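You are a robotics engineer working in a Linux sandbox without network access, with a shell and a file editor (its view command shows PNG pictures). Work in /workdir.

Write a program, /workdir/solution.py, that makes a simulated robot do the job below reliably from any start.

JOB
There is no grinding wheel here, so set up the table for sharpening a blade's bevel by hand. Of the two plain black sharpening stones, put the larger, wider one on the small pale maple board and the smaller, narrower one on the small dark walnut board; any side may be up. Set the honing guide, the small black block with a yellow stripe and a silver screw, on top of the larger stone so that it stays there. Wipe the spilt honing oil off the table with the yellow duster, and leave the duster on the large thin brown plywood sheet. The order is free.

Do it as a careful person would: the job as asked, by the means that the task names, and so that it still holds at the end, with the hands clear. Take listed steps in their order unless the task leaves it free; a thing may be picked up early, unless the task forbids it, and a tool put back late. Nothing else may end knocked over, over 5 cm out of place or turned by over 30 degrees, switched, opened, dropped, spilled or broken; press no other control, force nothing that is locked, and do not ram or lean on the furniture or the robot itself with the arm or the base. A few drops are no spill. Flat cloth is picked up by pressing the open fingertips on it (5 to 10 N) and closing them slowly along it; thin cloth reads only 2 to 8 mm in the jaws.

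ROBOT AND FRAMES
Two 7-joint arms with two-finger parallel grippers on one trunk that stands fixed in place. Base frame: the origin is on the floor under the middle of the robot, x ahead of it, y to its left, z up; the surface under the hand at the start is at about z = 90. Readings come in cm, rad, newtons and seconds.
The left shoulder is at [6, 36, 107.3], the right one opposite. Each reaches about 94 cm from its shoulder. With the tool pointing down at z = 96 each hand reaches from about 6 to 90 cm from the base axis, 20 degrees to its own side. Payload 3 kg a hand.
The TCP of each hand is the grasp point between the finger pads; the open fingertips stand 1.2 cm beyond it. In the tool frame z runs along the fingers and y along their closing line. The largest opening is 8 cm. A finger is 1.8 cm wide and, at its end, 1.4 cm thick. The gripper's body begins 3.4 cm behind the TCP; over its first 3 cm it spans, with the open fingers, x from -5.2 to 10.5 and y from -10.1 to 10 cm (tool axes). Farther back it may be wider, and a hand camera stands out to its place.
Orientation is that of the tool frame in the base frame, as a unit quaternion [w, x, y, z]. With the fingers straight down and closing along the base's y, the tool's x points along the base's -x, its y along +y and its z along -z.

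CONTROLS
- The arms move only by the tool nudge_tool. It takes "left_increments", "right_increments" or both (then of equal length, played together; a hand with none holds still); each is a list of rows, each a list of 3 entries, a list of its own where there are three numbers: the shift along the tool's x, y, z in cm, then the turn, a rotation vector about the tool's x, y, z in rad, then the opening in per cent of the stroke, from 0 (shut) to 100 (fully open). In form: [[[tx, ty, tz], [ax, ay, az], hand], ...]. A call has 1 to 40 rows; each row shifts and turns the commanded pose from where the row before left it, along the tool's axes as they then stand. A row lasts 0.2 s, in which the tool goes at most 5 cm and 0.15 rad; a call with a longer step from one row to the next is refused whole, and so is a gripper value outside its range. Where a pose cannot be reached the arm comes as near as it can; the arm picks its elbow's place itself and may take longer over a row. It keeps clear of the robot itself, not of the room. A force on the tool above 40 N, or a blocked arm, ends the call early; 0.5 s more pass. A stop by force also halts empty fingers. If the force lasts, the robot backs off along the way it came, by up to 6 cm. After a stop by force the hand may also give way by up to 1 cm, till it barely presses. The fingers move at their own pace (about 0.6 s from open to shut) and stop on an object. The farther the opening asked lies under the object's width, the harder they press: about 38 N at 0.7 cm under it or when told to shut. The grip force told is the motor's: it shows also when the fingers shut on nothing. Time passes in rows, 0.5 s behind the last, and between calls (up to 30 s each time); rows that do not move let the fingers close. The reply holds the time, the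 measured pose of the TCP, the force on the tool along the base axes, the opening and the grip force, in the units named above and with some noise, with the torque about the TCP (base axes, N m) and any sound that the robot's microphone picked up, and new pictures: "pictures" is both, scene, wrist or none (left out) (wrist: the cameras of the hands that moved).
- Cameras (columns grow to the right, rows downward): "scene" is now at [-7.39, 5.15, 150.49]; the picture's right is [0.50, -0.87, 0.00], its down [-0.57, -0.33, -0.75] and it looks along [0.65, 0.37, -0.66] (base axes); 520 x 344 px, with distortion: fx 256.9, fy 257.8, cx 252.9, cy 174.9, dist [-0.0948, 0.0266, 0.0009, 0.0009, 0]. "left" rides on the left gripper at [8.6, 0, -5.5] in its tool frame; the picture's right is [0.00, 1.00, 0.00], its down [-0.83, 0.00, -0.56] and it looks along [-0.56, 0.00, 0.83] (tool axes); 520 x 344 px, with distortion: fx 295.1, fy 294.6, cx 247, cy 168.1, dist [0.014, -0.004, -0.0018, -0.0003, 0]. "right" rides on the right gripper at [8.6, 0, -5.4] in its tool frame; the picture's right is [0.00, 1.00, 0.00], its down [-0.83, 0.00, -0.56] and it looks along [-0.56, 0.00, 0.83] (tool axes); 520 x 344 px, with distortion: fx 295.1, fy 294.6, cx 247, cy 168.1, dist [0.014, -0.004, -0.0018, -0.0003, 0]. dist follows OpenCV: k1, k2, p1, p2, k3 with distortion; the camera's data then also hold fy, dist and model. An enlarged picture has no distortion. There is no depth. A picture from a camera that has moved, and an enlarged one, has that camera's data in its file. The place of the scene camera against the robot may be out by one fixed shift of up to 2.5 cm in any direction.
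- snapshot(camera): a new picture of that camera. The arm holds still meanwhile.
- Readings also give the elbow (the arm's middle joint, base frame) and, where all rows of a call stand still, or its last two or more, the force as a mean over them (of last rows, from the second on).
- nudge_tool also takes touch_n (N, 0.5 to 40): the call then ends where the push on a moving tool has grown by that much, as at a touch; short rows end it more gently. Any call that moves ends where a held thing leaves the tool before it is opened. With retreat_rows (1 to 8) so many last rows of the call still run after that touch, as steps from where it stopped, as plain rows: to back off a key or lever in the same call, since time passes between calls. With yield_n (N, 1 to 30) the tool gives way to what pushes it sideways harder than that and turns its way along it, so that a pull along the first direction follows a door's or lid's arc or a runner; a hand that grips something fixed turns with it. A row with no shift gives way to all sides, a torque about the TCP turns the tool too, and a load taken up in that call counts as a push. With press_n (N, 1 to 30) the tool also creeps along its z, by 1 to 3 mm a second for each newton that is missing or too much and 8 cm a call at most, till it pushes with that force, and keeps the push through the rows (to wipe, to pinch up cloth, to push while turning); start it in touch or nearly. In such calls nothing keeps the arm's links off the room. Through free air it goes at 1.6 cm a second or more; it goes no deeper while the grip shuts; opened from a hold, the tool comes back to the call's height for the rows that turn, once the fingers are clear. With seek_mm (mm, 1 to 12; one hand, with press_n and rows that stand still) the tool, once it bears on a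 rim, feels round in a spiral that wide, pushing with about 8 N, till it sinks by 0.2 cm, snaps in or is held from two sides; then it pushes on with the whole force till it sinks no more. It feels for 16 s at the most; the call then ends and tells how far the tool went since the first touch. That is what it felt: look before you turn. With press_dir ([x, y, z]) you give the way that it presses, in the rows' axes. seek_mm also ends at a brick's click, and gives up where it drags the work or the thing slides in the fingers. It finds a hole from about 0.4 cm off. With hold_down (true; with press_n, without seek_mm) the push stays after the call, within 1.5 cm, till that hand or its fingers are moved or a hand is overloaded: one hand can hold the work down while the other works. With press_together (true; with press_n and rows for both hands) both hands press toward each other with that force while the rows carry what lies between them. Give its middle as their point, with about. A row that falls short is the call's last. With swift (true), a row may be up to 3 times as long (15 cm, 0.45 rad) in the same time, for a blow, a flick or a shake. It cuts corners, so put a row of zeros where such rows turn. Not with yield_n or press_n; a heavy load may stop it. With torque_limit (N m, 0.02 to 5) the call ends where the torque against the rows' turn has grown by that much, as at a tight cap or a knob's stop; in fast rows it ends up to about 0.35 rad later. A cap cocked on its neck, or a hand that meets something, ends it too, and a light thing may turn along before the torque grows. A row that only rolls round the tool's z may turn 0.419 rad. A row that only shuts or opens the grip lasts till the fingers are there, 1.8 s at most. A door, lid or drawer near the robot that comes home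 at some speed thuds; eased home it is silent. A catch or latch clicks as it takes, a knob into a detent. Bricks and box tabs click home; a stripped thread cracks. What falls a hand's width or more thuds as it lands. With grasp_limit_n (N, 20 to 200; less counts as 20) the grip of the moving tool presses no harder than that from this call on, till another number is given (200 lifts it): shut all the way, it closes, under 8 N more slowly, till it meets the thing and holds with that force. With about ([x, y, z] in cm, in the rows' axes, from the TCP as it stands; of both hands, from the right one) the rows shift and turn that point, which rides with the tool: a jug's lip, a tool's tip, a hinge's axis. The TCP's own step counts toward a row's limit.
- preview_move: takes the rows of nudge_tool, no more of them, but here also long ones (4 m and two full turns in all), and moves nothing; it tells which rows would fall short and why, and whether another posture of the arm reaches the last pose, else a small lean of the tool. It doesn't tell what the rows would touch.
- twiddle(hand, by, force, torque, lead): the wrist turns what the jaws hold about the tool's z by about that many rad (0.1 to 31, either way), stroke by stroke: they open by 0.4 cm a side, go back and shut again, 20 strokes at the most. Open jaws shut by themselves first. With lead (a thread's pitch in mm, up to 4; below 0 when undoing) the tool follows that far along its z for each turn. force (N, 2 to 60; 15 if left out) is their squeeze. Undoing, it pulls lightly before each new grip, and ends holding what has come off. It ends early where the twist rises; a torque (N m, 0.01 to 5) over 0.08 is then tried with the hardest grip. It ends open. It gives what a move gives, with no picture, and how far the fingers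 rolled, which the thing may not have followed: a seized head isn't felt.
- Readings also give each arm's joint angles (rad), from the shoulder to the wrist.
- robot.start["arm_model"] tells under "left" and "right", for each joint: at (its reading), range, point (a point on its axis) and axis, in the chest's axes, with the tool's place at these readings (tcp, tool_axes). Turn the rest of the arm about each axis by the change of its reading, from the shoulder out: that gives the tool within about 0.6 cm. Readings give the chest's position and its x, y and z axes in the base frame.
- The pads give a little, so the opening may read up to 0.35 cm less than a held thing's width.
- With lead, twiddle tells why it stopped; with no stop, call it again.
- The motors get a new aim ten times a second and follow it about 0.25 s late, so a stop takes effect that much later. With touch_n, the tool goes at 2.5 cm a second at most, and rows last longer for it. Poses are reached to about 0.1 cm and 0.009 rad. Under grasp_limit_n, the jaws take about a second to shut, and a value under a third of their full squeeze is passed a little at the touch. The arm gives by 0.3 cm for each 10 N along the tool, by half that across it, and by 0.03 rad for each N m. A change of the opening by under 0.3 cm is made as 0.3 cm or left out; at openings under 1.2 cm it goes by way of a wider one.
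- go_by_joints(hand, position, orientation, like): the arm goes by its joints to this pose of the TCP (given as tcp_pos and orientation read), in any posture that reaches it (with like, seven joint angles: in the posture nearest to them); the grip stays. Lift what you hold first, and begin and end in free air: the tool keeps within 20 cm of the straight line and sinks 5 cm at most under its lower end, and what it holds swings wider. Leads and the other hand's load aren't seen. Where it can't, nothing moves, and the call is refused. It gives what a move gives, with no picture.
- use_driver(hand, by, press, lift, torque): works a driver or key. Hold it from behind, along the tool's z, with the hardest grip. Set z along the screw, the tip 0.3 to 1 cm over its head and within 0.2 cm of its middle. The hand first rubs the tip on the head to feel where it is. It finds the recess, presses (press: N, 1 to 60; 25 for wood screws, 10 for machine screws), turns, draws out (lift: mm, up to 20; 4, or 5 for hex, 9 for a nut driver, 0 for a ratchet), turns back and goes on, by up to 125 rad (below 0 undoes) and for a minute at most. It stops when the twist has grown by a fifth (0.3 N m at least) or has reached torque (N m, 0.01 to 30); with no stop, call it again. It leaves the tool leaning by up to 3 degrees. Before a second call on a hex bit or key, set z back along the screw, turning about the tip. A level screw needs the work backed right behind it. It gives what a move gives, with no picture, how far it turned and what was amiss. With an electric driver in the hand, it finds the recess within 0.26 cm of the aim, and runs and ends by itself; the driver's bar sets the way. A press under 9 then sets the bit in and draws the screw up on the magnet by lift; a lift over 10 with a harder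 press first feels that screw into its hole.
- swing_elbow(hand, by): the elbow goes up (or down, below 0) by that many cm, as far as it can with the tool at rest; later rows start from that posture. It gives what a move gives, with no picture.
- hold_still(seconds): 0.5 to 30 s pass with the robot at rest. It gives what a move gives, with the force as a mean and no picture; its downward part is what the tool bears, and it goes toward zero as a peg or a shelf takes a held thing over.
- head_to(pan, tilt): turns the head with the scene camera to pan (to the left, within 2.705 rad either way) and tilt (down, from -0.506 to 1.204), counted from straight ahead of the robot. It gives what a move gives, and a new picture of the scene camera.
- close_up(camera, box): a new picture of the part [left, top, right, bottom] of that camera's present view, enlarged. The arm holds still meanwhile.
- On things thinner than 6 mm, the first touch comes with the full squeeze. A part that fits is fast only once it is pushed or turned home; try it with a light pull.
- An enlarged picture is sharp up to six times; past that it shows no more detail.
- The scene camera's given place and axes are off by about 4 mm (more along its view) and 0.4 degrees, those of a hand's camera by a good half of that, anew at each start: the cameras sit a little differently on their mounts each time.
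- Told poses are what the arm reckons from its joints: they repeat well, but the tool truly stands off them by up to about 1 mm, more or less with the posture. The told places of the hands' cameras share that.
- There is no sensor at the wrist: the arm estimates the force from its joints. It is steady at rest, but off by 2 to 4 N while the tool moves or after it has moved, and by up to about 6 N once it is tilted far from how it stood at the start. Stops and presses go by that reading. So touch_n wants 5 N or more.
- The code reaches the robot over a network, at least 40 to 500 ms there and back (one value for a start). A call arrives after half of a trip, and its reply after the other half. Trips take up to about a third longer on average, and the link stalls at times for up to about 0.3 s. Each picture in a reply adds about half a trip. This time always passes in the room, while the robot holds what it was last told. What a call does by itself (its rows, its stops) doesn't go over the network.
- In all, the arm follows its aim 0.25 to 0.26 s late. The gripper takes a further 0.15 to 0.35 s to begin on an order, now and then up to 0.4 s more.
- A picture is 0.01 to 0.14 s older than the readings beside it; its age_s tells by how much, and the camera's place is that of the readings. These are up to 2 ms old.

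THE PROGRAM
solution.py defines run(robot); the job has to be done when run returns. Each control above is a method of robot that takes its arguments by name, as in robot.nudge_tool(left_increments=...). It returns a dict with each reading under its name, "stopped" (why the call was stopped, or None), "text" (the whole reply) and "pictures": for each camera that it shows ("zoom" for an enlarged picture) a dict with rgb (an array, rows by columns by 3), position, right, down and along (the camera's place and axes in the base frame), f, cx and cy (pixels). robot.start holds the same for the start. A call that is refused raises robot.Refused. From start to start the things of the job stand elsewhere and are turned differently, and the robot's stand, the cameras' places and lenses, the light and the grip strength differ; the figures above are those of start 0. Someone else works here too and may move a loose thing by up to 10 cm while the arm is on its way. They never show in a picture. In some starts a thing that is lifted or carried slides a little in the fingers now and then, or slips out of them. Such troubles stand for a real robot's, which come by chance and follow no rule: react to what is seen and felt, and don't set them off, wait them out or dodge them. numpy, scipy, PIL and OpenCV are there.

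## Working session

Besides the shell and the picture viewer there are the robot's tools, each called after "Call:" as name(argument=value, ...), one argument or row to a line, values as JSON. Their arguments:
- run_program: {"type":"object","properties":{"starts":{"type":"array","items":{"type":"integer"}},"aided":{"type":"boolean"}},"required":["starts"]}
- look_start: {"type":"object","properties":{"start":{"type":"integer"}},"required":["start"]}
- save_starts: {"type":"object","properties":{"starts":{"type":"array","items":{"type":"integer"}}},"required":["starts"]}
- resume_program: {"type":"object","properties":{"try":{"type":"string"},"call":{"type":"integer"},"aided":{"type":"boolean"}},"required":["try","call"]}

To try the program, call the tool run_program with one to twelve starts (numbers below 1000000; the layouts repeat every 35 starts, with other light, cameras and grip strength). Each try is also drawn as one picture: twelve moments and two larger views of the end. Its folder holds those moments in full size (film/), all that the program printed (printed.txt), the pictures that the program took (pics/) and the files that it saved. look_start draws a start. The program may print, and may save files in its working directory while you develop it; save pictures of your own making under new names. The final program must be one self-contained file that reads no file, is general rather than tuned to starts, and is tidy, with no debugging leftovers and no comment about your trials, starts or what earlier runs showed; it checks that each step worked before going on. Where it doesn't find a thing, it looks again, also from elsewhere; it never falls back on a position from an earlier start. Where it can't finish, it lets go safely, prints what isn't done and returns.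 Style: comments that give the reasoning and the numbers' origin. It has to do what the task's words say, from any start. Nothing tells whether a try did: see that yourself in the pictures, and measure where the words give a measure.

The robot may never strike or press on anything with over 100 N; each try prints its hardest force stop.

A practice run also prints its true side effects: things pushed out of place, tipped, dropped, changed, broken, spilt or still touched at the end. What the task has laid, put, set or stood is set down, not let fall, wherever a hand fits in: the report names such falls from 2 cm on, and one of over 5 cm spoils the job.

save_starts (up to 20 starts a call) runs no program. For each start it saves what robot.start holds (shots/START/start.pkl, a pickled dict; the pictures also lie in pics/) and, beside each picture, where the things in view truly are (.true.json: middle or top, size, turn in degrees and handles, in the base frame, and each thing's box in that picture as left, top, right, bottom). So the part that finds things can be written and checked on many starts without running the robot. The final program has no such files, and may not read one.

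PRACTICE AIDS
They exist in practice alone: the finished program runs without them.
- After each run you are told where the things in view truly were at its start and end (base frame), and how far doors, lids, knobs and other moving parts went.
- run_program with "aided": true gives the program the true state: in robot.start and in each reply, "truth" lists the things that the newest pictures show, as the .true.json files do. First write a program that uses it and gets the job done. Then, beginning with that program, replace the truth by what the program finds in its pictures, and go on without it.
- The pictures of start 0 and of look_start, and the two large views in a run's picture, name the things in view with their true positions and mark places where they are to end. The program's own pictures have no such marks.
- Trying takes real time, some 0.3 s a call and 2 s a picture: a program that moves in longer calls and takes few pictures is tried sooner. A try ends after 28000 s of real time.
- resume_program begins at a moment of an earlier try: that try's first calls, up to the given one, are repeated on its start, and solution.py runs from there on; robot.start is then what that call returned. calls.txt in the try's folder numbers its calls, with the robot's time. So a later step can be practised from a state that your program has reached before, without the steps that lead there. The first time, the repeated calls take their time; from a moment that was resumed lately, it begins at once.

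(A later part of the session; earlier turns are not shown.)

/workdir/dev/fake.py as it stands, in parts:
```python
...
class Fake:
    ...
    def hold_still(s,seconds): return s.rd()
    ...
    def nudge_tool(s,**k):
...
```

Call:
run_program(
  starts=[2,3,4,5,7,8,11,12,16,17,19,54],
  aided=true,
)

```text
start 2: the program ran to its end; ended at 348 s after 174 calls; force stops 0; side effects: none; picture: runs/007_start2/film.png
truly, at the start (base frame, cm): sharpening stone middle [57.1, 14.4, 95.4], turned -116.0 degrees; figured maple sample middle [72.1, -4.2, 90.9], turned -135.0 degrees; sharpening stone middle [45.4, 2.0, 95.2], turned 65.0 degrees; walnut cover plate middle [81.3, 8.5, 90.6], turned -167.0 degrees; honing guide middle [60.8, 2.3, 92.2], turned -57.0 degrees; yellow duster middle [93.5, 26.7, 90.4], its own corners [[90.8, 42.6, 90.6], [78.2, 25.1, 90.5], [96.1, 11.7, 90.5], [108.9, 28.3, 90.6]], 96% lying open; thin plywood offcut middle [52.4, -18.2, 90.3], turned -42.0 degrees; guitar drawing middle [87.8, -33.2, 90.1], its own corners [[115.2, 25.0, 91.8], [33.7, -61.4, 97.1], [61.0, -90.5, 91.9], [144.7, -4.1, 92.2]], 100% lying open; laminated neck blank middle [90.9, -39.0, 92.7], turned -132.0 degrees
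truly, at the end (base frame, cm): sharpening stone middle [72.0, -4.1, 97.2], turned -121.0 degrees; figured maple sample middle [72.1, -4.2, 90.9], turned -135.0 degrees; sharpening stone middle [81.5, 8.3, 96.4], turned 74.0 degrees; walnut cover plate middle [81.3, 8.5, 90.6], turned -167.0 degrees; honing guide middle [71.9, -4.0, 104.8], turned 54.0 degrees; yellow duster middle [50.5, -18.0, 92.6], its own corners [[47.1, -10.3, 91.0], [47.2, -25.0, 91.1], [48.1, -21.3, 90.8], [54.1, -12.3, 91.0]], 28% lying open; thin plywood offcut middle [52.4, -18.2, 90.3], turned -42.0 degrees
truly, parts that move: bevel tongue turns from 0 (shut) to 175 (open) degrees: 9 at the start, 9 to 9 on the way, 9 at the end
Trouble: the left hand stopped in row 4 (left hand): the held thing left the tool; the commanded pose is now the measured one.
Trouble: the jaws found something other than the honing guide.

start 3: the program ran to its end; ended at 250 s after 124 calls; force stops 0; side effects: none; picture: runs/007_start3/film.png
truly, at the start (base frame, cm): sharpening stone middle [50.4, 5.2, 95.4], turned -166.0 degrees; figured maple sample middle [69.3, 0.8, 90.9], turned -36.0 degrees; sharpening stone middle [61.2, 6.6, 95.2], turned -115.0 degrees; walnut cover plate middle [85.8, 10.1, 90.6], turned -22.0 degrees; honing guide middle [46.0, -1.1, 92.2], turned -71.0 degrees; yellow duster middle [93.6, 27.0, 90.5], its own corners [[90.6, 42.8, 90.6], [78.8, 24.7, 90.5], [95.7, 12.2, 90.5], [108.9, 28.4, 90.6]], 94% lying open; thin plywood offcut middle [54.4, -18.3, 90.3], turned -47.0 degrees
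truly, at the end (base frame, cm): sharpening stone middle [69.4, 0.7, 97.2], turned -172.0 degrees; figured maple sample middle [69.3, 0.8, 90.9], turned -36.0 degrees; sharpening stone middle [85.6, 9.9, 96.4], turned -24.0 degrees; walnut cover plate middle [85.8, 10.1, 90.6], turned -22.0 degrees; honing guide middle [69.2, 0.7, 104.8], turned 2.0 degrees; yellow duster middle [50.9, -17.3, 92.2], its own corners [[42.0, -13.2, 90.9], [51.0, -28.2, 91.1], [49.4, -13.4, 90.9], [54.0, -15.2, 90.9]], 37% lying open; thin plywood offcut middle [54.4, -18.3, 90.3], turned -47.0 degrees
truly, parts that move: bevel tongue turns from 0 (shut) to 175 (open) degrees: 9 at the start, 9 to 9 on the way, 9 at the end

start 4: the program ran to its end; ended at 384 s after 267 calls; force stops 0; side effects: marking gauge is still touched; picture: runs/007_start4/film.png
truly, at the start (base frame, cm): sharpening stone middle [33.5, 51.4, 95.4], turned 59.0 degrees; figured maple sample middle [49.0, 43.0, 90.9], turned -90.0 degrees; sharpening stone middle [42.6, 34.7, 95.2], turned 9.0 degrees; walnut cover plate middle [49.9, 62.7, 90.6], turned 157.0 degrees; honing guide middle [22.5, 17.1, 92.2], turned -113.0 degrees; yellow duster middle [42.1, 80.3, 90.5], its own corners [[28.8, 89.3, 90.6], [33.3, 68.2, 90.5], [54.1, 71.3, 90.5], [52.0, 92.0, 90.6]], 93% lying open; thin plywood offcut middle [43.0, 16.7, 90.3], turned -91.0 degrees
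truly, at the end (base frame, cm): sharpening stone middle [48.7, 42.8, 97.2], turned 59.0 degrees; figured maple sample middle [49.0, 43.0, 90.9], turned -90.0 degrees; sharpening stone middle [49.9, 63.0, 96.4], turned 8.0 degrees; walnut cover plate middle [49.9, 62.7, 90.6], turned 157.0 degrees; honing guide middle [23.5, 18.9, 96.1], turned -119.0 degrees; yellow duster middle [42.0, 18.0, 92.7], its own corners [[45.5, 19.4, 90.8], [38.4, 12.3, 90.9], [37.6, 18.0, 90.9], [47.1, 23.1, 91.0]], 26% lying open; thin plywood offcut middle [43.0, 16.7, 90.3], turned -91.0 degrees
truly, parts that move: bevel tongue turns from 0 (shut) to 175 (open) degrees: 9 at the start, 9 to 9 on the way, 9 at the end
 short of where it was to go.
Trouble: the right hand fell short of where it was to go.
Trouble: the right hand fell short of where it was to go.
Trouble: the right hand fell short of where it was to go.
Trouble: the right hand fell short of where it was to go.
Trouble: the right hand fell short of where it was to go.
Trouble: the right hand fell short of where it was to go.
Trouble: the right hand fell short of where it was to go.
Trouble: the right hand fell short of where it was to go.
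Trouble: the right hand fell short of where it was to go.
Trouble: the right hand fell short of where it was to go.
Trouble: the right hand fell short of where it was to go.
Trouble: the right hand fell short of where it was to go.
Trouble: the right hand fell short of where it was to go.
Trouble: the right hand fell short of where it was to go.
Trouble: the right hand fell short of where it was to go.
Trouble: the right hand fell short of where it was to go.
Trouble: the right hand fell short of where it was to go.
Trouble: the right hand fell short of where it was to go.
Trouble: the right hand fell short of where it was to go.
Trouble: the right hand fell short of where it was to go.
Trouble: the right hand fell short of where it was to go.
Trouble: the right hand fell short of where it was to go.
Trouble: the right hand fell short of where it was to go.
Trouble: the right hand fell short of where it was to go.
Trouble: the right hand fell short of where it was to go.
Trouble: the right hand fell short of where it was to go.
Trouble: the right hand fell short of where it was to go.
Trouble: the right hand fell short of where it was to go.
Trouble: the right hand fell short of where it was to go.
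Trouble: the right hand fell short of where it was to go.
Trouble: the right hand fell short of where it was to go.
Trouble: the right hand fell short of where it was to go.
Trouble: the right hand fell short of where it was to go.
Trouble: the right hand fell short of where it was to go.
Trouble: the right hand fell short of where it was to go.
Trouble: the right hand fell short of where it was to go.
Trouble: the right hand fell short of where it was to go.
Trouble: the right hand fell short of where it was to go.
Trouble: the right hand fell short of where it was to go.
Trouble: the right hand fell short of where it was to go.
Trouble: the right hand fell short of where it was to go.
Not done: the last look did not show all things, so no part of the job is known to be done.

start 5: the program ran to its end; ended at 238 s after 120 calls; force stops 0; side effects: none; picture: runs/007_start5/film.png
truly, at the start (base frame, cm): sharpening stone middle [73.6, 11.0, 95.4], turned 129.0 degrees; figured maple sample middle [64.3, 2.3, 90.9], turned 83.0 degrees; sharpening stone middle [49.0, 6.7, 95.2], turned -24.0 degrees; walnut cover plate middle [88.9, 7.6, 90.6], turned -47.0 degrees; honing guide middle [36.3, -6.0, 92.2], turned -93.0 degrees; yellow duster middle [93.5, 26.8, 90.4], its own corners [[90.7, 42.6, 90.6], [78.7, 24.7, 90.5], [95.9, 11.9, 90.5], [108.9, 28.3, 90.6]], 94% lying open; thin plywood offcut middle [53.0, -20.5, 90.3], turned -45.0 degrees; guitar drawing middle [87.8, -33.2, 90.1], its own corners [[115.2, 25.0, 91.8], [33.7, -61.4, 97.0], [61.0, -90.5, 91.9], [144.7, -4.1, 92.2]], 100% lying open
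truly, at the end (base frame, cm): sharpening stone middle [64.1, 2.3, 97.2], turned 128.0 degrees; figured maple sample middle [64.3, 2.3, 90.9], turned 83.0 degrees; sharpening stone middle [89.1, 7.5, 96.4], turned -107.0 degrees; walnut cover plate middle [88.9, 7.6, 90.6], turned -47.0 degrees; honing guide middle [64.0, 2.2, 104.8], turned -51.0 degrees; yellow duster middle [50.2, -17.5, 92.7], its own corners [[47.1, -14.5, 90.9], [47.5, -23.9, 91.1], [48.6, -19.5, 90.9], [54.2, -16.2, 90.9]], 24% lying open; thin plywood offcut middle [53.0, -20.5, 90.3], turned -45.0 degrees
truly, parts that move: bevel tongue turns from 0 (shut) to 175 (open) degrees: 9 at the start, 9 to 9 on the way, 9 at the end

start 7: the program ran to its end; ended at 242 s after 127 calls; force stops 0; side effects: none; picture: runs/007_start7/film.png
truly, at the start (base frame, cm): sharpening stone middle [42.9, 34.8, 95.4], turned 155.0 degrees; figured maple sample middle [64.6, 31.2, 90.9], turned 91.0 degrees; sharpening stone middle [50.4, 33.2, 95.2], turned 107.0 degrees; walnut cover plate middle [61.4, 45.8, 90.6], turned 52.0 degrees; honing guide middle [43.7, 19.2, 92.2], turned -174.0 degrees; yellow duster middle [57.2, 70.0, 90.4], its own corners [[44.1, 79.3, 90.6], [47.6, 58.0, 90.5], [69.7, 61.3, 90.5], [67.0, 82.0, 90.6]], 96% lying open; thin plywood offcut middle [62.0, 8.0, 90.3], turned 0.0 degrees
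truly, at the end (base frame, cm): sharpening stone middle [64.4, 30.9, 97.2], turned 150.0 degrees; figured maple sample middle [64.6, 31.2, 90.9], turned 91.0 degrees; sharpening stone middle [61.3, 45.4, 96.4], turned 112.0 degrees; walnut cover plate middle [61.4, 45.8, 90.6], turned 52.0 degrees; honing guide middle [64.1, 30.7, 104.8], turned 156.0 degrees; yellow duster middle [59.7, 8.1, 92.2], its own corners [[61.4, 1.0, 90.9], [67.0, 16.8, 91.2], [53.1, 10.5, 91.0], [51.8, 3.7, 91.0]], 38% lying open; thin plywood offcut middle [62.0, 8.0, 90.3], turned 0.0 degrees
truly, parts that move: bevel tongue turns from 0 (shut) to 175 (open) degrees: 9 at the start, 9 to 9 on the way, 9 at the end

start 8: the program ran to its end; ended at 266 s after 120 calls; force stops 0; side effects: none; picture: runs/007_start8/film.png
truly, at the start (base frame, cm): sharpening stone middle [45.8, 34.8, 95.4], turned -54.0 degrees; figured maple sample middle [57.1, 32.4, 90.9], turned -170.0 degrees; sharpening stone middle [33.0, 30.7, 95.2], turned -72.0 degrees; walnut cover plate middle [60.2, 50.7, 90.6], turned -151.0 degrees; honing guide middle [36.9, 10.6, 92.2], turned 51.0 degrees; yellow duster middle [52.2, 70.0, 90.4], its own corners [[39.1, 79.3, 90.6], [42.6, 58.0, 90.5], [64.7, 61.3, 90.5], [62.0, 82.0, 90.6]], 96% lying open; thin plywood offcut middle [57.0, 8.0, 90.3], turned 0.0 degrees
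truly, at the end (base frame, cm): sharpening stone middle [57.1, 32.2, 97.2], turned -66.0 degrees; figured maple sample middle [57.1, 32.4, 90.9], turned -170.0 degrees; sharpening stone middle [59.9, 50.3, 96.4], turned -91.0 degrees; walnut cover plate middle [60.2, 50.7, 90.6], turned -151.0 degrees; honing guide middle [56.7, 32.0, 104.8], turned 116.0 degrees; yellow duster middle [56.7, 7.5, 92.4], its own corners [[54.8, 16.0, 90.9], [50.5, 7.7, 91.1], [61.3, 0.0, 90.9], [60.9, 11.5, 90.8]], 35% lying open; thin plywood offcut middle [57.0, 8.0, 90.3], turned 0.0 degrees
truly, parts that move: bevel tongue turns from 0 (shut) to 175 (open) degrees: 9 at the start, 9 to 9 on the way, 9 at the end; bevel locking knob turns from 0 (shut) to 120 (open) degrees: 0 at the start, 0 to 0 on the way, 0 at the end

start 11: the program ran to its end; ended at 541 s after 257 calls; force stops 0; side effects: none; picture: runs/007_start11/film.png
truly, at the start (base frame, cm): sharpening stone middle [39.3, -3.7, 95.4], turned 146.0 degrees; figured maple sample middle [66.0, -1.0, 90.9], turned -114.0 degrees; sharpening stone middle [58.6, 18.6, 95.2], turned 103.0 degrees; walnut cover plate middle [85.8, 7.1, 90.6], turned 63.0 degrees; honing guide middle [38.0, -11.8, 92.2], turned -22.0 degrees; yellow duster middle [93.5, 26.8, 90.4], its own corners [[90.8, 42.6, 90.6], [78.2, 25.1, 90.5], [96.1, 11.7, 90.5], [108.9, 28.3, 90.6]], 96% lying open; thin plywood offcut middle [53.0, -20.5, 90.3], turned -45.0 degrees; guitar drawing middle [87.9, -33.2, 90.1], its own corners [[115.2, 25.0, 91.8], [33.7, -61.4, 97.0], [61.0, -90.5, 91.9], [144.7, -4.1, 92.2]], 100% lying open
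truly, at the end (base frame, cm): sharpening stone middle [66.3, -1.3, 97.2], turned 125.0 degrees; figured maple sample middle [66.0, -1.0, 90.9], turned -114.0 degrees; sharpening stone middle [85.9, 7.4, 96.4], turned 92.0 degrees; walnut cover plate middle [85.8, 7.1, 90.6], turned 63.0 degrees; honing guide middle [66.6, -1.1, 104.8], turned -59.0 degrees; yellow duster middle [47.5, -13.2, 92.6], its own corners [[41.4, -13.3, 90.3], [42.4, -6.3, 91.1], [44.4, -16.6, 90.9], [53.1, -12.1, 90.9]], 28% lying open; thin plywood offcut middle [53.0, -20.5, 90.3], turned -45.0 degrees
truly, parts that move: bevel tongue turns from 0 (shut) to 175 (open) degrees: 9 at the start, 9 to 9 on the way, 9 at the end
Trouble: there is no way to handle the duster.
Trouble: there is no way to handle the duster.
Trouble: there is no way to handle the duster.
Trouble: there is no way to handle the duster.
Trouble: there is no way to handle the duster.
Trouble: there is no way to handle the duster.
Not done: the duster is not on the plywood.

start 12: the program ran to its end; ended at 512 s after 282 calls; force stops 0; side effects: none; picture: runs/007_start12/film.png
truly, at the start (base frame, cm): sharpening stone middle [46.4, 38.1, 95.4], turned -31.0 degrees; figured maple sample middle [36.5, 45.3, 90.9], turned 178.0 degrees; sharpening stone middle [36.9, 61.7, 95.2], turned 82.0 degrees; walnut cover plate middle [53.3, 53.1, 90.6], turned -7.0 degrees; honing guide middle [29.9, 14.9, 92.2], turned 35.0 degrees; yellow duster middle [42.2, 80.0, 90.4], its own corners [[29.1, 89.3, 90.6], [32.6, 68.0, 90.5], [54.7, 71.3, 90.5], [52.0, 92.0, 90.6]], 96% lying open; thin plywood offcut middle [47.0, 18.0, 90.3], turned 0.0 degrees
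truly, at the end (base frame, cm): sharpening stone middle [36.5, 45.2, 97.2], turned 13.0 degrees; figured maple sample middle [36.5, 45.3, 90.9], turned 178.0 degrees; sharpening stone middle [52.7, 52.9, 96.4], turned 81.0 degrees; walnut cover plate middle [53.3, 53.1, 90.6], turned -7.0 degrees; honing guide middle [30.3, 14.8, 92.2], turned -18.0 degrees; yellow duster middle [47.0, 17.5, 92.3], its own corners [[46.5, 26.7, 90.9], [39.2, 16.9, 91.0], [48.1, 10.3, 91.0], [54.0, 19.3, 91.0]], 36% lying open; thin plywood offcut middle [47.0, 18.0, 90.3], turned 0.0 degrees
truly, parts that move: bevel locking knob turns from 0 (shut) to 120 (open) degrees: 0 at the start, 0 to 0 on the way, 0 at the end
Not done: the honing guide is not on the larger stone.

start 16: the program ran to its end; ended at 854 s after 388 calls; force stops 0; side effects: none; picture: runs/007_start16/film.png
truly, at the start (base frame, cm): sharpening stone middle [60.2, -3.7, 95.4], turned 57.0 degrees; figured maple sample middle [72.1, -25.5, 90.9], turned -135.0 degrees; sharpening stone middle [66.8, -15.3, 95.2], turned 53.0 degrees; walnut cover plate middle [82.9, -6.2, 90.6], turned 40.0 degrees; honing guide middle [48.2, -15.9, 92.2], turned 30.0 degrees; yellow duster middle [93.5, 5.5, 90.4], its own corners [[90.9, 21.3, 90.6], [78.2, 3.9, 90.5], [96.2, -9.5, 90.5], [108.9, 7.0, 90.6]], 95% lying open; thin plywood offcut middle [50.6, -40.7, 90.3], turned -50.0 degrees
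truly, at the end (base frame, cm): sharpening stone middle [72.2, -25.6, 97.2], turned 61.0 degrees; figured maple sample middle [72.1, -25.5, 90.9], turned -135.0 degrees; sharpening stone middle [83.1, -5.7, 96.4], turned 9.0 degrees; walnut cover plate middle [82.9, -6.1, 90.6], turned 40.0 degrees; honing guide middle [72.1, -25.7, 104.8], turned 61.0 degrees; yellow duster middle [93.5, 5.5, 90.4], its own corners [[90.9, 21.3, 90.6], [78.2, 3.9, 90.5], [96.2, -9.5, 90.5], [108.9, 7.0, 90.6]], 95% lying open; thin plywood offcut middle [50.6, -40.7, 90.3], turned -50.0 degrees; steel rule middle [102.7, -27.4, 90.1], turned -121.0 degrees
truly, parts that move: bevel tongue turns from 0 (shut) to 175 (open) degrees: 9 at the start, 9 to 9 on the way, 9 at the end
Trouble: there is no way to move the honing guide.
Trouble: the right hand stopped in row 14 (right hand): the held thing left the tool; the commanded pose is now the measured one.
Not done: oil is left on the bench.
Not done: the duster is not on the plywood.

start 17: the program ran to its end; ended at 277 s after 120 calls; force stops 0; side effects: none; picture: runs/007_start17/film.png
truly, at the start (base frame, cm): sharpening stone middle [61.2, 2.8, 95.4], turned -25.0 degrees; figured maple sample middle [70.6, -8.2, 90.9], turned 38.0 degrees; sharpening stone middle [50.9, 0.3, 95.2], turned 21.0 degrees; walnut cover plate middle [79.0, 9.7, 90.6], turned -158.0 degrees; honing guide middle [40.0, -1.2, 92.2], turned 122.0 degrees; yellow duster middle [93.5, 26.8, 90.4], its own corners [[90.8, 42.6, 90.6], [78.2, 25.1, 90.5], [96.1, 11.7, 90.5], [108.9, 28.3, 90.6]], 96% lying open; thin plywood offcut middle [53.0, -20.5, 90.3], turned -45.0 degrees
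truly, at the end (base frame, cm): sharpening stone middle [70.6, -8.2, 97.2], turned -23.0 degrees; figured maple sample middle [70.6, -8.2, 90.9], turned 38.0 degrees; sharpening stone middle [79.3, 9.3, 96.4], turned 7.0 degrees; walnut cover plate middle [79.3, 8.9, 90.6], turned -157.0 degrees; honing guide middle [70.6, -8.0, 104.8], turned 156.0 degrees; yellow duster middle [50.4, -21.7, 92.5], its own corners [[47.8, -21.4, 91.3], [49.7, -26.8, 91.3], [51.8, -23.9, 90.9], [48.0, -10.9, 91.4]], 34% lying open; thin plywood offcut middle [53.0, -20.5, 90.3], turned -45.0 degrees
truly, parts that move: bevel tongue turns from 0 (shut) to 175 (open) degrees: 9 at the start, 9 to 9 on the way, 9 at the end

start 19: the program ran to its end; ended at 801 s after 363 calls; force stops 0; side effects: none; picture: runs/007_start19/film.png
truly, at the start (base frame, cm): sharpening stone middle [35.2, -24.5, 95.4], turned -98.0 degrees; figured maple sample middle [72.1, -25.5, 90.9], turned -135.0 degrees; sharpening stone middle [48.9, -12.7, 95.2], turned 122.0 degrees; walnut cover plate middle [83.8, -5.6, 90.6], turned 36.0 degrees; honing guide middle [58.5, -15.3, 92.2], turned -75.0 degrees; yellow duster middle [93.7, 5.7, 90.5], its own corners [[90.8, 21.4, 90.6], [78.5, 3.5, 90.4], [95.8, -9.2, 90.5], [109.1, 7.1, 90.6]], 95% lying open; thin plywood offcut middle [49.3, -44.1, 90.3], turned 132.0 degrees
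truly, at the end (base frame, cm): sharpening stone middle [72.3, -25.2, 97.2], turned -135.0 degrees; figured maple sample middle [72.1, -25.5, 90.9], turned -135.0 degrees; sharpening stone middle [84.3, -5.7, 96.4], turned -158.0 degrees; walnut cover plate middle [83.8, -5.6, 90.6], turned 36.0 degrees; honing guide middle [72.2, -24.9, 104.8], turned -136.0 degrees; yellow duster middle [93.7, 5.7, 90.5], its own corners [[90.8, 21.4, 90.6], [78.5, 3.5, 90.4], [95.8, -9.2, 90.5], [109.1, 7.1, 90.6]], 95% lying open; thin plywood offcut middle [49.3, -44.1, 90.3], turned 132.0 degrees; steel rule middle [102.7, -27.4, 90.1], turned -121.0 degrees
truly, parts that move: bevel tongue turns from 0 (shut) to 175 (open) degrees: 9 at the start, 9 to 9 on the way, 9 at the end
Not done: oil is left on the bench.
Not done: the duster is not on the plywood.

start 54: the program ran to its end; ended at 907 s after 408 calls; force stops 0; side effects: none; picture: runs/007_start54/film.png
truly, at the start (base frame, cm): sharpening stone middle [35.2, -24.5, 95.4], turned -98.0 degrees; figured maple sample middle [72.1, -25.5, 90.9], turned -135.0 degrees; sharpening stone middle [48.9, -12.7, 95.2], turned 122.0 degrees; walnut cover plate middle [83.8, -5.6, 90.6], turned 36.0 degrees; honing guide middle [58.5, -15.3, 92.2], turned -75.0 degrees; yellow duster middle [93.7, 5.7, 90.5], its own corners [[90.8, 21.4, 90.6], [78.5, 3.5, 90.4], [95.8, -9.2, 90.5], [109.1, 7.1, 90.6]], 95% lying open; thin plywood offcut middle [49.3, -44.1, 90.3], turned 132.0 degrees
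truly, at the end (base frame, cm): sharpening stone middle [72.0, -25.2, 97.2], turned -135.0 degrees; figured maple sample middle [72.1, -25.5, 90.9], turned -135.0 degrees; sharpening stone middle [83.8, -6.3, 96.4], turned -153.0 degrees; walnut cover plate middle [83.9, -6.2, 90.6], turned 42.0 degrees; honing guide middle [71.9, -25.2, 104.8], turned -134.0 degrees; yellow duster middle [48.0, -43.3, 92.6], its own corners [[48.8, -36.5, 90.9], [40.1, -43.5, 92.9], [46.3, -36.3, 91.0], [50.8, -41.7, 90.8]], 24% lying open; thin plywood offcut middle [49.3, -44.1, 90.3], turned 132.0 degrees
truly, parts that move: bevel tongue turns from 0 (shut) to 175 (open) degrees: 9 at the start, 9 to 9 on the way, 9 at the end
Trouble: the right hand stopped in row 10 (right hand): the held thing left the tool; the commanded pose is now the measured one.
```

```bash
cd /workdir
cd runs/007_start4; grep -n "##\|!!" trace.txt | cut -c1-330 | head -24; grep -n "" trace.txt | sed -n '/!!/,$p' | head -1; n=$(grep -n '!!' trace.txt | head -1 | cut -d: -f1); sed -n "$((n-10)),$((n+8))p" trace.txt | cut -c1-250
```

```text
7:## read 8 ma(49.1 43.1 90.0 y-0 h1.8)[e0.1 0.1 z0.0 a-0 t0] wa(49.7 62.7 90.0 y67 h1.2)[e-0.2 0.0 z0.0 a0 t0] pl(42.9 16.8 90.0 y-0 h0.6)[e-0.1 0.1 z0.0 a1 t0] la(33.7 51.5 90.0 y60 h10.8)[e0.2 0.1 z0.0 a1 t0] sm(42.8 35.0 90.0 y7 h10.5)[e0.2 0.3 z0.0 a-2 t0] ho(22.4 16.9 90.0 y67 h3.0)[e-0.1 -0.2 z0.0 a0 t0] cloth 449 [41.985
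10:## look la(33.5 51.6 90.0 y58 h10.8)[e0.0 0.2 z0.0 a-1 t0]  
12:## look la(33.5 51.7 90.0 y60 h10.8)[e0.0 0.3 z0.0 a1 t0]  
14:## look la(33.4 51.7 90.0 y58 h10.8)[e-0.1 0.3 z0.0 a-1 t0]  
18:## look ma(49.0 43.1 90.0 y-0 h1.8)[e-0.0 0.1 z0.0 a-0 t0] HELD la(49.2 43.2 93.9 y60 h10.8)[e0.2 0.3 z-0.0 a0 t1] 
24:## look la(48.8 43.0 91.8 y59 h10.8)[e0.1 0.2 z0.0 a0 t0]  
52:## read 6 ma(49.1 43.1 90.0 y-1 h1.8)[e0.1 0.1 z0.0 a-1 t0] wa(49.7 62.7 90.0 y67 h1.2)[e-0.2 -0.0 z0.0 a-0 t0] pl(42.9 16.7 90.0 y-1 h0.6)[e-0.1 0.0 z0.0 a0 t0] la(48.9 43.1 91.8 y63 h10.8)[e0.2 0.3 z0.0 a4 t0] sm(42.8 35.0 90.0 y7 h10.5)[e0.2 0.3 z0.0 a-2 t0] ho(22.5 17.0 90.0 y68 h3.0)[e-0.0 -0.1 z0.0 a1 t0] cloth 130 [42.
55:## look sm(42.8 34.7 90.0 y9 h10.5)[e0.2 -0.0 z0.0 a0 t0]  
57:## look sm(42.8 34.6 90.0 y9 h10.5)[e0.2 -0.1 z0.0 a0 t0]  
59:## look sm(42.9 34.6 90.0 y11 h10.5)[e0.3 -0.1 z0.0 a2 t0]  
63:## look wa(50.1 62.7 90.0 y68 h1.2)[e0.2 0.0 z0.0 a1 t0] HELD sm(49.7 62.7 93.3 y7 h10.5)[e0.1 -0.2 z0.0 a0 t1] 
69:## look sm(50.1 62.9 91.2 y7 h10.5)[e0.2 -0.1 z0.0 a-1 t0]  
73:## look ho(22.6 17.3 90.0 y66 h3.0)[e0.1 0.2 z0.0 a-1 t0]  
75:## look ho(22.6 17.3 90.0 y68 h3.0)[e0.1 0.2 z0.0 a1 t0]  
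77:## look ho(22.6 17.2 90.0 y68 h3.0)[e0.1 0.1 z0.0 a1 t0]  
81:!! set_down the right hand fell short of where it was to go
82:!! move_block the right hand fell short of where it was to go
81:!! set_down the right hand fell short of where it was to go
87 t187 w554 l go_by travel<make_room<take_turn p[37.84, 74.56, 131.03] F[-1.4, -1.5, -1.3] w5.98 el[8.39, 39.0, 139.7] q4 1.607 
88 t190 w556 r go_by travel<pick_up<move_block p[22.34, 16.79, 119.06] F[-0.2, -1.5, -0.7] w8.01 el[7.9, -29.11, 139.2] q4 1.801 
## look ho(22.6 17.3 90.0 y66 h3.0)[e0.1 0.2 z0.0 a-1 t0]  
90 t192 w559 r nudge pick_up<move_block<bring_home p[22.65, 17.28, 99.8] F[-1.1, 1.0, 0.2] w6.79 el[10.48, -25.11, 137.7] q4 2.122 
## look ho(22.6 17.3 90.0 y68 h3.0)[e0.1 0.2 z0.0 a1 t0]  
92 t196 w563 r nudge pick_up<move_block<bring_home p[22.62, 17.31, 91.9] F[0.2, -1.0, 0.7] w6.79 el[12.7, -21.8, 135.9] q4 2.18 
## look ho(22.6 17.2 90.0 y68 h3.0)[e0.1 0.1 z0.0 a1 t0]  
94 t199 w566 r nudge jaws<pick_up<move_block p[22.62, 17.33, 91.94] F[-0.4, -0.5, 0.8] w2.59 el[12.59, -21.79, 136.0] q4 2.182 
95 t200 w567 r nudge pick_up<move_block<bring_home p[22.64, 17.2, 93.86] F[-0.7, -1.2, -2.3] w2.59 el[12.1, -22.79, 136.49] q4 2.176 
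96 t201 w569 r nudge carry<set_down<move_block p[23.61, 19.13, 95.73] F[-0.2, -2.0, -2.8] w2.59 el[12.52, -22.13, 136.11] q4 2.08 
!! set_down the right hand fell short of where it was to go
!! move_block the right hand fell short of where it was to go
99 t205 w573 r nudge put_aside<recover p[23.61, 19.12, 95.72] F[-0.2, -2.1, -2.9] w2.59 el[12.52, -22.13, 136.11] q4 2.08 
102 t208 w577 r nudge put_aside<recover p[23.61, 19.12, 95.72] F[-0.2, -2.1, -3.1] w2.59 el[12.52, -22.13, 136.11] q4 2.08 
105 t211 w582 r nudge put_aside<recover p[23.61, 19.12, 95.72] F[-0.3, -2.2, -3.0] w2.59 el[12.52, -22.13, 136.11] q4 2.08 
108 t214 w586 r nudge put_aside<recover p[23.61, 19.12, 95.72] F[-0.3, -2.2, -3.1] w2.59 el[12.52, -22.13, 136.11] q4 2.08 
111 t218 w590 r nudge put_aside<recover p[23.61, 19.12, 95.72] F[-0.4, -2.2, -3.0] w2.59 el[12.52, -22.13, 136.11] q4 2.08 
114 t221 w595 r nudge put_aside<recover p[23.61, 19.12, 95.72] F[-0.3, -2.0, -3.0] w2.59 el[12.52, -22.13, 136.11] q4 2.08 
117 t224 w599 r nudge put_aside<recover p[23.61, 19.12, 95.72] F[-0.2, -2.2, -2.9] w2.59 el[12.52, -22.13, 136.11] q4 2.08 
```

```bash
cd /workdir/runs; for s in 12 16 19; do echo == $s; grep -n "##\|!!" 007_start$s/trace.txt | cut -c1-120 | head -32; done
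```

```text
== 12
8:## read 8 ma(36.4 45.2 90.0 y87 h1.8)[e-0.1 -0.1 z0.0 a-1 t0] wa(53.0 53.1 90.0 y83 h1.2)[e-0.3 0.0 z0.0 a0 t0] pl(46.
11:## look sm(36.9 61.6 90.0 y81 h10.5)[e-0.0 -0.1 z0.0 a-1 t0]  
13:## look sm(36.9 61.7 90.0 y84 h10.5)[e-0.0 -0.0 z0.0 a2 t0]  
15:## look sm(37.0 61.8 90.0 y-81 h10.5)[e0.1 0.1 z0.0 a17 t0]  
19:## look wa(52.7 53.0 90.0 y82 h1.2)[e-0.6 -0.1 z0.0 a-1 t0] HELD sm(52.9 53.0 93.2 y83 h10.5)[e-0.1 0.0 z-0.1 a1 t1] 
25:## look sm(52.6 52.8 91.2 y78 h10.5)[e-0.1 -0.1 z0.0 a-3 t0]  
53:## read 6 ma(36.3 45.3 90.0 y88 h1.8)[e-0.2 0.0 z0.0 a0 t0] wa(53.1 53.2 90.0 y83 h1.2)[e-0.2 0.1 z0.0 a-0 t0] pl(46.
56:## look la(46.3 38.2 90.0 y-30 h10.8)[e-0.1 0.1 z0.0 a1 t0]  
58:## look la(46.4 38.0 90.0 y-32 h10.8)[e-0.0 -0.1 z0.0 a-1 t0]  
60:## look la(46.4 37.9 90.0 y-35 h10.8)[e-0.0 -0.2 z0.0 a-4 t0]  
64:## look ma(36.6 45.2 90.0 y88 h1.8)[e0.1 -0.1 z0.0 a-0 t0] HELD la(36.2 45.3 93.8 y13 h10.8)[e0.0 0.1 z-0.1 a0 t0] 
70:## look la(36.4 45.0 91.8 y14 h10.8)[e-0.1 -0.2 z0.0 a1 t0]  
74:## look ho(29.7 15.0 90.0 y35 h3.0)[e-0.2 0.1 z0.0 a0 t0]  
76:## look ho(29.7 15.0 90.0 y34 h3.0)[e-0.2 0.1 z0.0 a-1 t0]  
78:## look ho(29.6 15.0 90.0 y35 h3.0)[e-0.3 0.1 z0.0 a-0 t0]  
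87:## look ho(30.4 20.9 90.0 y-8 h3.0)[e-0.0 0.1 z0.0 a1 t0]  
90:## look ho(30.4 21.0 90.0 y-9 h3.0)[e-0.0 0.2 z0.0 a-0 t0]  
92:## look ho(30.4 20.9 90.0 y-9 h3.0)[e-0.0 0.1 z0.0 a0 t0]  
94:## look ho(30.2 21.0 90.0 y-11 h3.0)[e-0.2 0.2 z0.0 a-2 t0]  
103:## look ho(30.3 14.9 90.0 y-18 h3.0)[e0.0 0.1 z0.0 a1 t0]  
106:## look ho(30.4 14.9 90.0 y-18 h3.0)[e0.1 0.1 z0.0 a1 t0]  
108:## look ho(30.3 14.9 90.0 y-18 h3.0)[e0.0 0.1 z0.0 a1 t0]  
110:## look ho(30.3 14.9 90.0 y-20 h3.0)[e0.0 0.1 z0.0 a-1 t0]  
119:## look ho(30.4 20.9 90.0 y-9 h3.0)[e-0.0 0.2 z0.0 a0 t0]  
122:## look ho(30.5 20.9 90.0 y-8 h3.0)[e0.1 0.2 z0.0 a1 t0]  
124:## look ho(30.4 20.9 90.0 y-9 h3.0)[e0.0 0.2 z0.0 a0 t0]  
126:## look ho(30.4 20.9 90.0 y-10 h3.0)[e0.0 0.2 z0.0 a-1 t0]  
135:## look ho(30.3 14.9 90.0 y-17 h3.0)[e0.0 0.1 z0.0 a1 t0]  
138:## look ho(30.4 15.0 90.0 y-18 h3.0)[e0.1 0.2 z0.0 a-0 t0]  
140:## look ho(30.3 14.9 90.0 y-17 h3.0)[e0.0 0.1 z0.0 a1 t0]  
142:## look ho(30.2 15.0 90.0 y-19 h3.0)[e-0.1 0.2 z0.0 a-1 t0]  
151:## look ho(30.3 20.9 90.0 y-9 h3.0)[e-0.1 0.1 z0.0 a0 t0]  
== 16
7:## read 8 ma(72.2 -25.5 90.0 y-45 h1.8)[e0.1 -0.0 z0.0 a-0 t0] wa(82.4 -6.3 90.0 y-51 h1.2)[e-0.5 -0.1 z0.0 a-1 t0] pl
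10:## look la(60.3 -3.9 90.0 y57 h10.8)[e0.1 -0.2 z0.0 a0 t0]  
12:## look la(60.2 -3.8 90.0 y62 h10.8)[e-0.0 -0.1 z0.0 a5 t0]  
14:## look la(60.3 -3.9 90.0 y58 h10.8)[e0.1 -0.2 z0.0 a1 t0]  
23:## look la(58.1 -10.6 90.0 y53 h10.8)[e-0.0 -0.1 z0.0 a-2 t0]  
26:## look la(58.2 -10.6 90.0 y55 h10.8)[e0.1 -0.1 z0.0 a-0 t0]  
28:## look la(58.2 -10.6 90.0 y51 h10.8)[e0.1 -0.1 z0.0 a-4 t0]  
30:## look la(58.2 -10.6 90.0 y66 h10.8)[e0.1 -0.1 z0.0 a11 t0]  
39:## look la(58.1 -10.5 90.0 y56 h10.8)[e-0.0 -0.1 z0.0 a-1 t0]  
42:## look la(58.2 -10.5 90.0 y56 h10.8)[e0.1 -0.1 z0.0 a-1 t0]  
44:## look la(58.1 -10.5 90.0 y51 h10.8)[e0.0 -0.1 z0.0 a-6 t0]  
46:## look la(58.2 -10.8 90.0 y21 h10.8)[e0.1 -0.4 z0.0 a-36 t0]  
55:## look la(58.0 -10.4 90.0 y62 h10.8)[e-0.0 -0.0 z0.0 a0 t0]  
58:## look la(58.1 -10.5 90.0 y61 h10.8)[e0.1 -0.1 z0.0 a-1 t0]  
60:## look la(58.1 -10.4 90.0 y65 h10.8)[e0.1 -0.0 z0.0 a3 t0]  
62:## look la(58.3 -10.7 90.0 y39 h10.8)[e0.3 -0.3 z0.0 a-23 t0]  
71:## look la(58.1 -10.5 90.0 y57 h10.8)[e0.0 -0.1 z0.0 a-2 t0]  
74:## look la(58.2 -10.4 90.0 y59 h10.8)[e0.1 -0.0 z0.0 a-0 t0]  
76:## look la(58.2 -10.4 90.0 y61 h10.8)[e0.1 -0.0 z0.0 a2 t0]  
78:## look la(58.4 -10.8 90.0 y40 h10.8)[e0.3 -0.4 z0.0 a-19 t0]  
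87:## look la(58.1 -10.5 90.0 y57 h10.8)[e0.1 -0.0 z0.0 a2 t0]  
90:## look la(58.1 -10.6 90.0 y55 h10.8)[e0.1 -0.1 z0.0 a0 t0]  
92:## look la(58.1 -10.6 90.0 y54 h10.8)[e0.1 -0.1 z0.0 a-1 t0]  
94:## look la(58.2 -10.6 90.0 y79 h10.8)[e0.2 -0.1 z0.0 a24 t0]  
103:## look la(58.1 -10.6 90.0 y58 h10.8)[e-0.0 -0.1 z0.0 a1 t0]  
107:## look sm(66.6 -15.1 90.0 y47 h10.5)[e-0.2 0.2 z0.0 a-6 t0]  
109:## look sm(66.8 -15.1 90.0 y55 h10.5)[e0.0 0.2 z0.0 a2 t0]  
111:## look sm(66.8 -15.0 90.0 y44 h10.5)[e0.0 0.3 z0.0 a-9 t0]  
115:## look wa(83.4 -5.7 90.0 y-49 h1.2)[e0.5 0.5 z0.0 a1 t0] HELD sm(82.4 -6.2 93.3 y-51 h10.5)[e-0.0 0.1 z-0.1 a0 t0] 
121:## look sm(83.2 -6.0 91.2 y-66 h10.5)[e-0.2 -0.2 z0.0 a-1 t0]  
124:## look la(58.2 -10.6 90.0 y57 h10.8)[e0.1 -0.1 z0.0 a-0 t0]  
126:## look la(58.1 -10.6 90.0 y54 h10.8)[e0.0 -0.1 z0.0 a-3 t0]  
== 19
7:## read 8 ma(72.1 -25.1 90.0 y-45 h1.8)[e-0.0 0.4 z0.0 a0 t0] wa(83.5 -5.1 90.0 y-55 h1.2)[e-0.3 0.5 z0.0 a-1 t0] pl(4
10:## look la(34.8 -24.5 90.0 y82 h10.8)[e-0.4 0.0 z0.0 a-0 t0]  
12:## look la(34.8 -24.5 90.0 y82 h10.8)[e-0.4 0.0 z0.0 a0 t0]  
14:## look la(34.8 -24.4 90.0 y-73 h10.8)[e-0.4 0.1 z0.0 a25 t0]  
23:## look la(35.2 -23.7 90.0 y85 h10.8)[e-0.4 0.0 z0.0 a0 t0]  
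26:## look la(35.3 -23.7 90.0 y85 h10.8)[e-0.3 0.0 z0.0 a0 t0]  
28:## look la(35.2 -23.6 90.0 y85 h10.8)[e-0.4 0.1 z0.0 a0 t0]  
30:## look la(35.2 -23.6 90.0 y-71 h10.8)[e-0.4 0.1 z0.0 a24 t0]  
39:## look la(35.2 -23.6 90.0 y85 h10.8)[e-0.4 -0.0 z0.0 a-0 t0]  
42:## look la(35.3 -23.6 90.0 y85 h10.8)[e-0.3 -0.0 z0.0 a-0 t0]  
44:## look la(35.2 -23.6 90.0 y84 h10.8)[e-0.4 -0.0 z0.0 a-1 t0]  
46:## look la(35.1 -23.6 90.0 y85 h10.8)[e-0.5 -0.0 z0.0 a-0 t0]  
55:## look la(35.3 -23.6 90.0 y87 h10.8)[e-0.5 0.0 z0.0 a1 t0]  
58:## look la(35.5 -23.6 90.0 y86 h10.8)[e-0.3 -0.0 z0.0 a0 t0]  
60:## look la(35.4 -23.6 90.0 y88 h10.8)[e-0.4 0.0 z0.0 a2 t0]  
62:## look la(35.5 -23.6 90.0 y87 h10.8)[e-0.3 -0.0 z0.0 a1 t0]  
71:## look la(35.3 -23.6 90.0 y86 h10.8)[e-0.4 0.0 z0.0 a-0 t0]  
74:## look la(35.4 -23.6 90.0 y86 h10.8)[e-0.3 -0.0 z0.0 a0 t0]  
76:## look la(35.3 -23.7 90.0 y86 h10.8)[e-0.4 -0.1 z0.0 a0 t0]  
78:## look la(35.3 -23.6 90.0 y-85 h10.8)[e-0.4 0.0 z0.0 a9 t0]  
87:## look la(35.3 -23.6 90.0 y85 h10.8)[e-0.5 0.0 z0.0 a-1 t0]  
90:## look la(35.4 -23.6 90.0 y84 h10.8)[e-0.4 0.0 z0.0 a-2 t0]  
92:## look la(35.4 -23.5 90.0 y86 h10.8)[e-0.4 0.1 z0.0 a-0 t0]  
94:## look la(35.3 -23.4 90.0 y-76 h10.8)[e-0.5 0.2 z0.0 a18 t0]  
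103:## look la(35.4 -23.7 90.0 y84 h10.8)[e-0.4 -0.0 z0.0 a-1 t0]  
107:## look sm(48.7 -12.7 90.0 y-56 h10.5)[e-0.2 -0.0 z0.0 a2 t0]  
109:## look sm(48.7 -12.7 90.0 y-59 h10.5)[e-0.2 0.0 z0.0 a-1 t0]  
111:## look sm(48.7 -12.7 90.0 y-58 h10.5)[e-0.2 0.0 z0.0 a0 t0]  
115:## look wa(84.0 -5.7 90.0 y-55 h1.2)[e0.2 -0.1 z0.0 a-1 t0] HELD sm(83.6 -5.1 93.4 y20 h10.5)[e-0.0 -0.1 z0.1 a0 t0]
121:## look sm(84.2 -6.0 91.2 y21 h10.5)[e0.1 -0.2 z0.0 a1 t0]  
124:## look la(36.0 -23.5 90.0 y86 h10.8)[e0.2 0.2 z0.0 a1 t0]  
126:## look la(36.0 -23.5 90.0 y86 h10.8)[e0.2 0.2 z0.0 a1 t0]  
```

```bash
cd /workdir/runs/007_start4; sed -n '93,100p' calls.txt | cut -c1-400; ls film pics | head -30
```

```text
93 196.2 s snapshot
94 199.0 s nudge_tool
95 200.2 s nudge_tool
96 201.4 s nudge_tool
97 202.5 s hold_still
98 203.6 s hold_still
99 204.6 s nudge_tool
100 205.7 s hold_still
film:
00_0s.png
01_28s.png
02_54s.png
03_80s.png
04_99s.png
05_134s.png
06_162s.png
07_203s.png
08_238s.png
09_280s.png
10_346s.png
11_384s.png

pics:
000_left.json
000_left.png
000_right.json
000_right.png
000_scene.json
000_scene.png
006_right.json
006_right.png
008_right.json
008_right.png
010_right.json
010_right.png
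011_left.json
011_left.png
014_left.json
```

View /workdir/runs/007_start4/film.png

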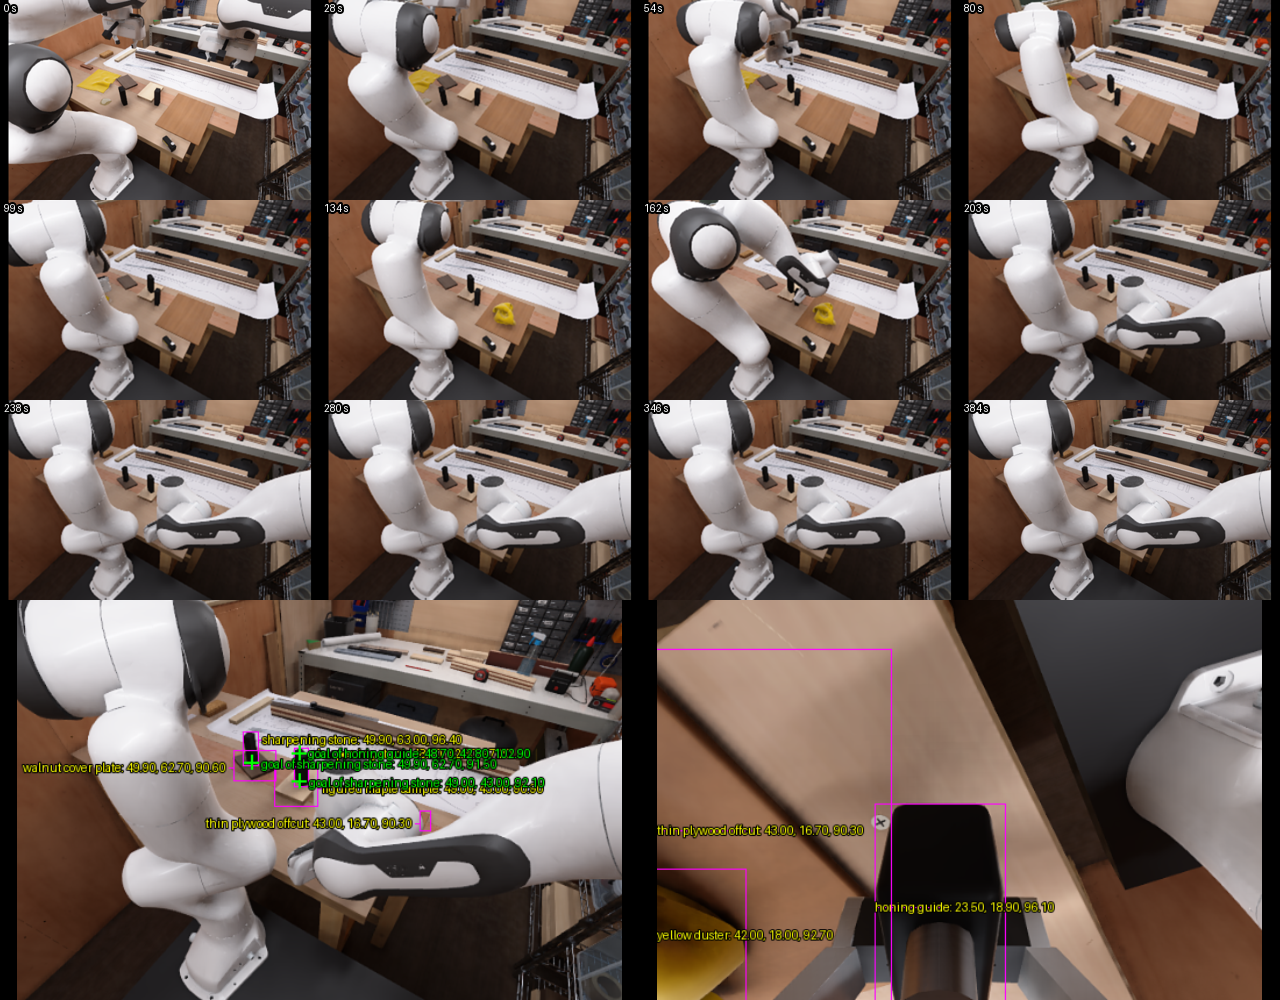

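```bash
cd /workdir; cat > solution.py <<'E'
import numpy as np
from scipy.spatial.transform import Rotation as R
def run(robot):
    r=robot.hold_still(seconds=0.5)
    def ax(r,h):
        w,x,y,z=r[h+'_orientation']; return R.from_quat([x,y,z,w]).as_matrix()
    def pv(r,d,turn=0):
        A=ax(r,'right'); t=robot.preview_move(right_increments=[[(np.array(d,float)@A).tolist(),[0,0,turn],0]]); return t
    print(r['right_joint angles'],r['left_joint angles'],r['right_tcp_pos'],r['right_orientation'])
    t=pv(r,(0,0,11)); print({k:v for k,v in t.items() if k!='text'}); print(t['text'][:500])
    for d in ((0,0,2),(2,0,0),(0,-2,0),(0,2,0),(0,0,-1.5),(10,0,0)): print(d,pv(r,d)['text'][:220])
    A=ax(r,'right')
    for d in ((0,0,2),(0,0,2),(0,0,2),(0,0,2),(0,0,3)):
        r=robot.nudge_tool(right_increments=[[(np.array(d,float)@A).tolist(),[0,0,0],0]]); print(r['right_tcp_pos'],r['right_elbow'],r['stopped'],[l[:300] for l in r['text'].split('\n') if ':' not in l[:22]])
    for k in range(3):
        r=robot.nudge_tool(right_increments=[[(np.array((1,1,0),float)@A).tolist(),[0,0,0],0]]); print(r['right_tcp_pos'],r['right_elbow'],r['stopped'],[l[:300] for l in r['text'].split('\n') if ':' not in l[:22]])
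    open('reply.txt','w').write(r['text'])
E
```

```text
(no output)
```

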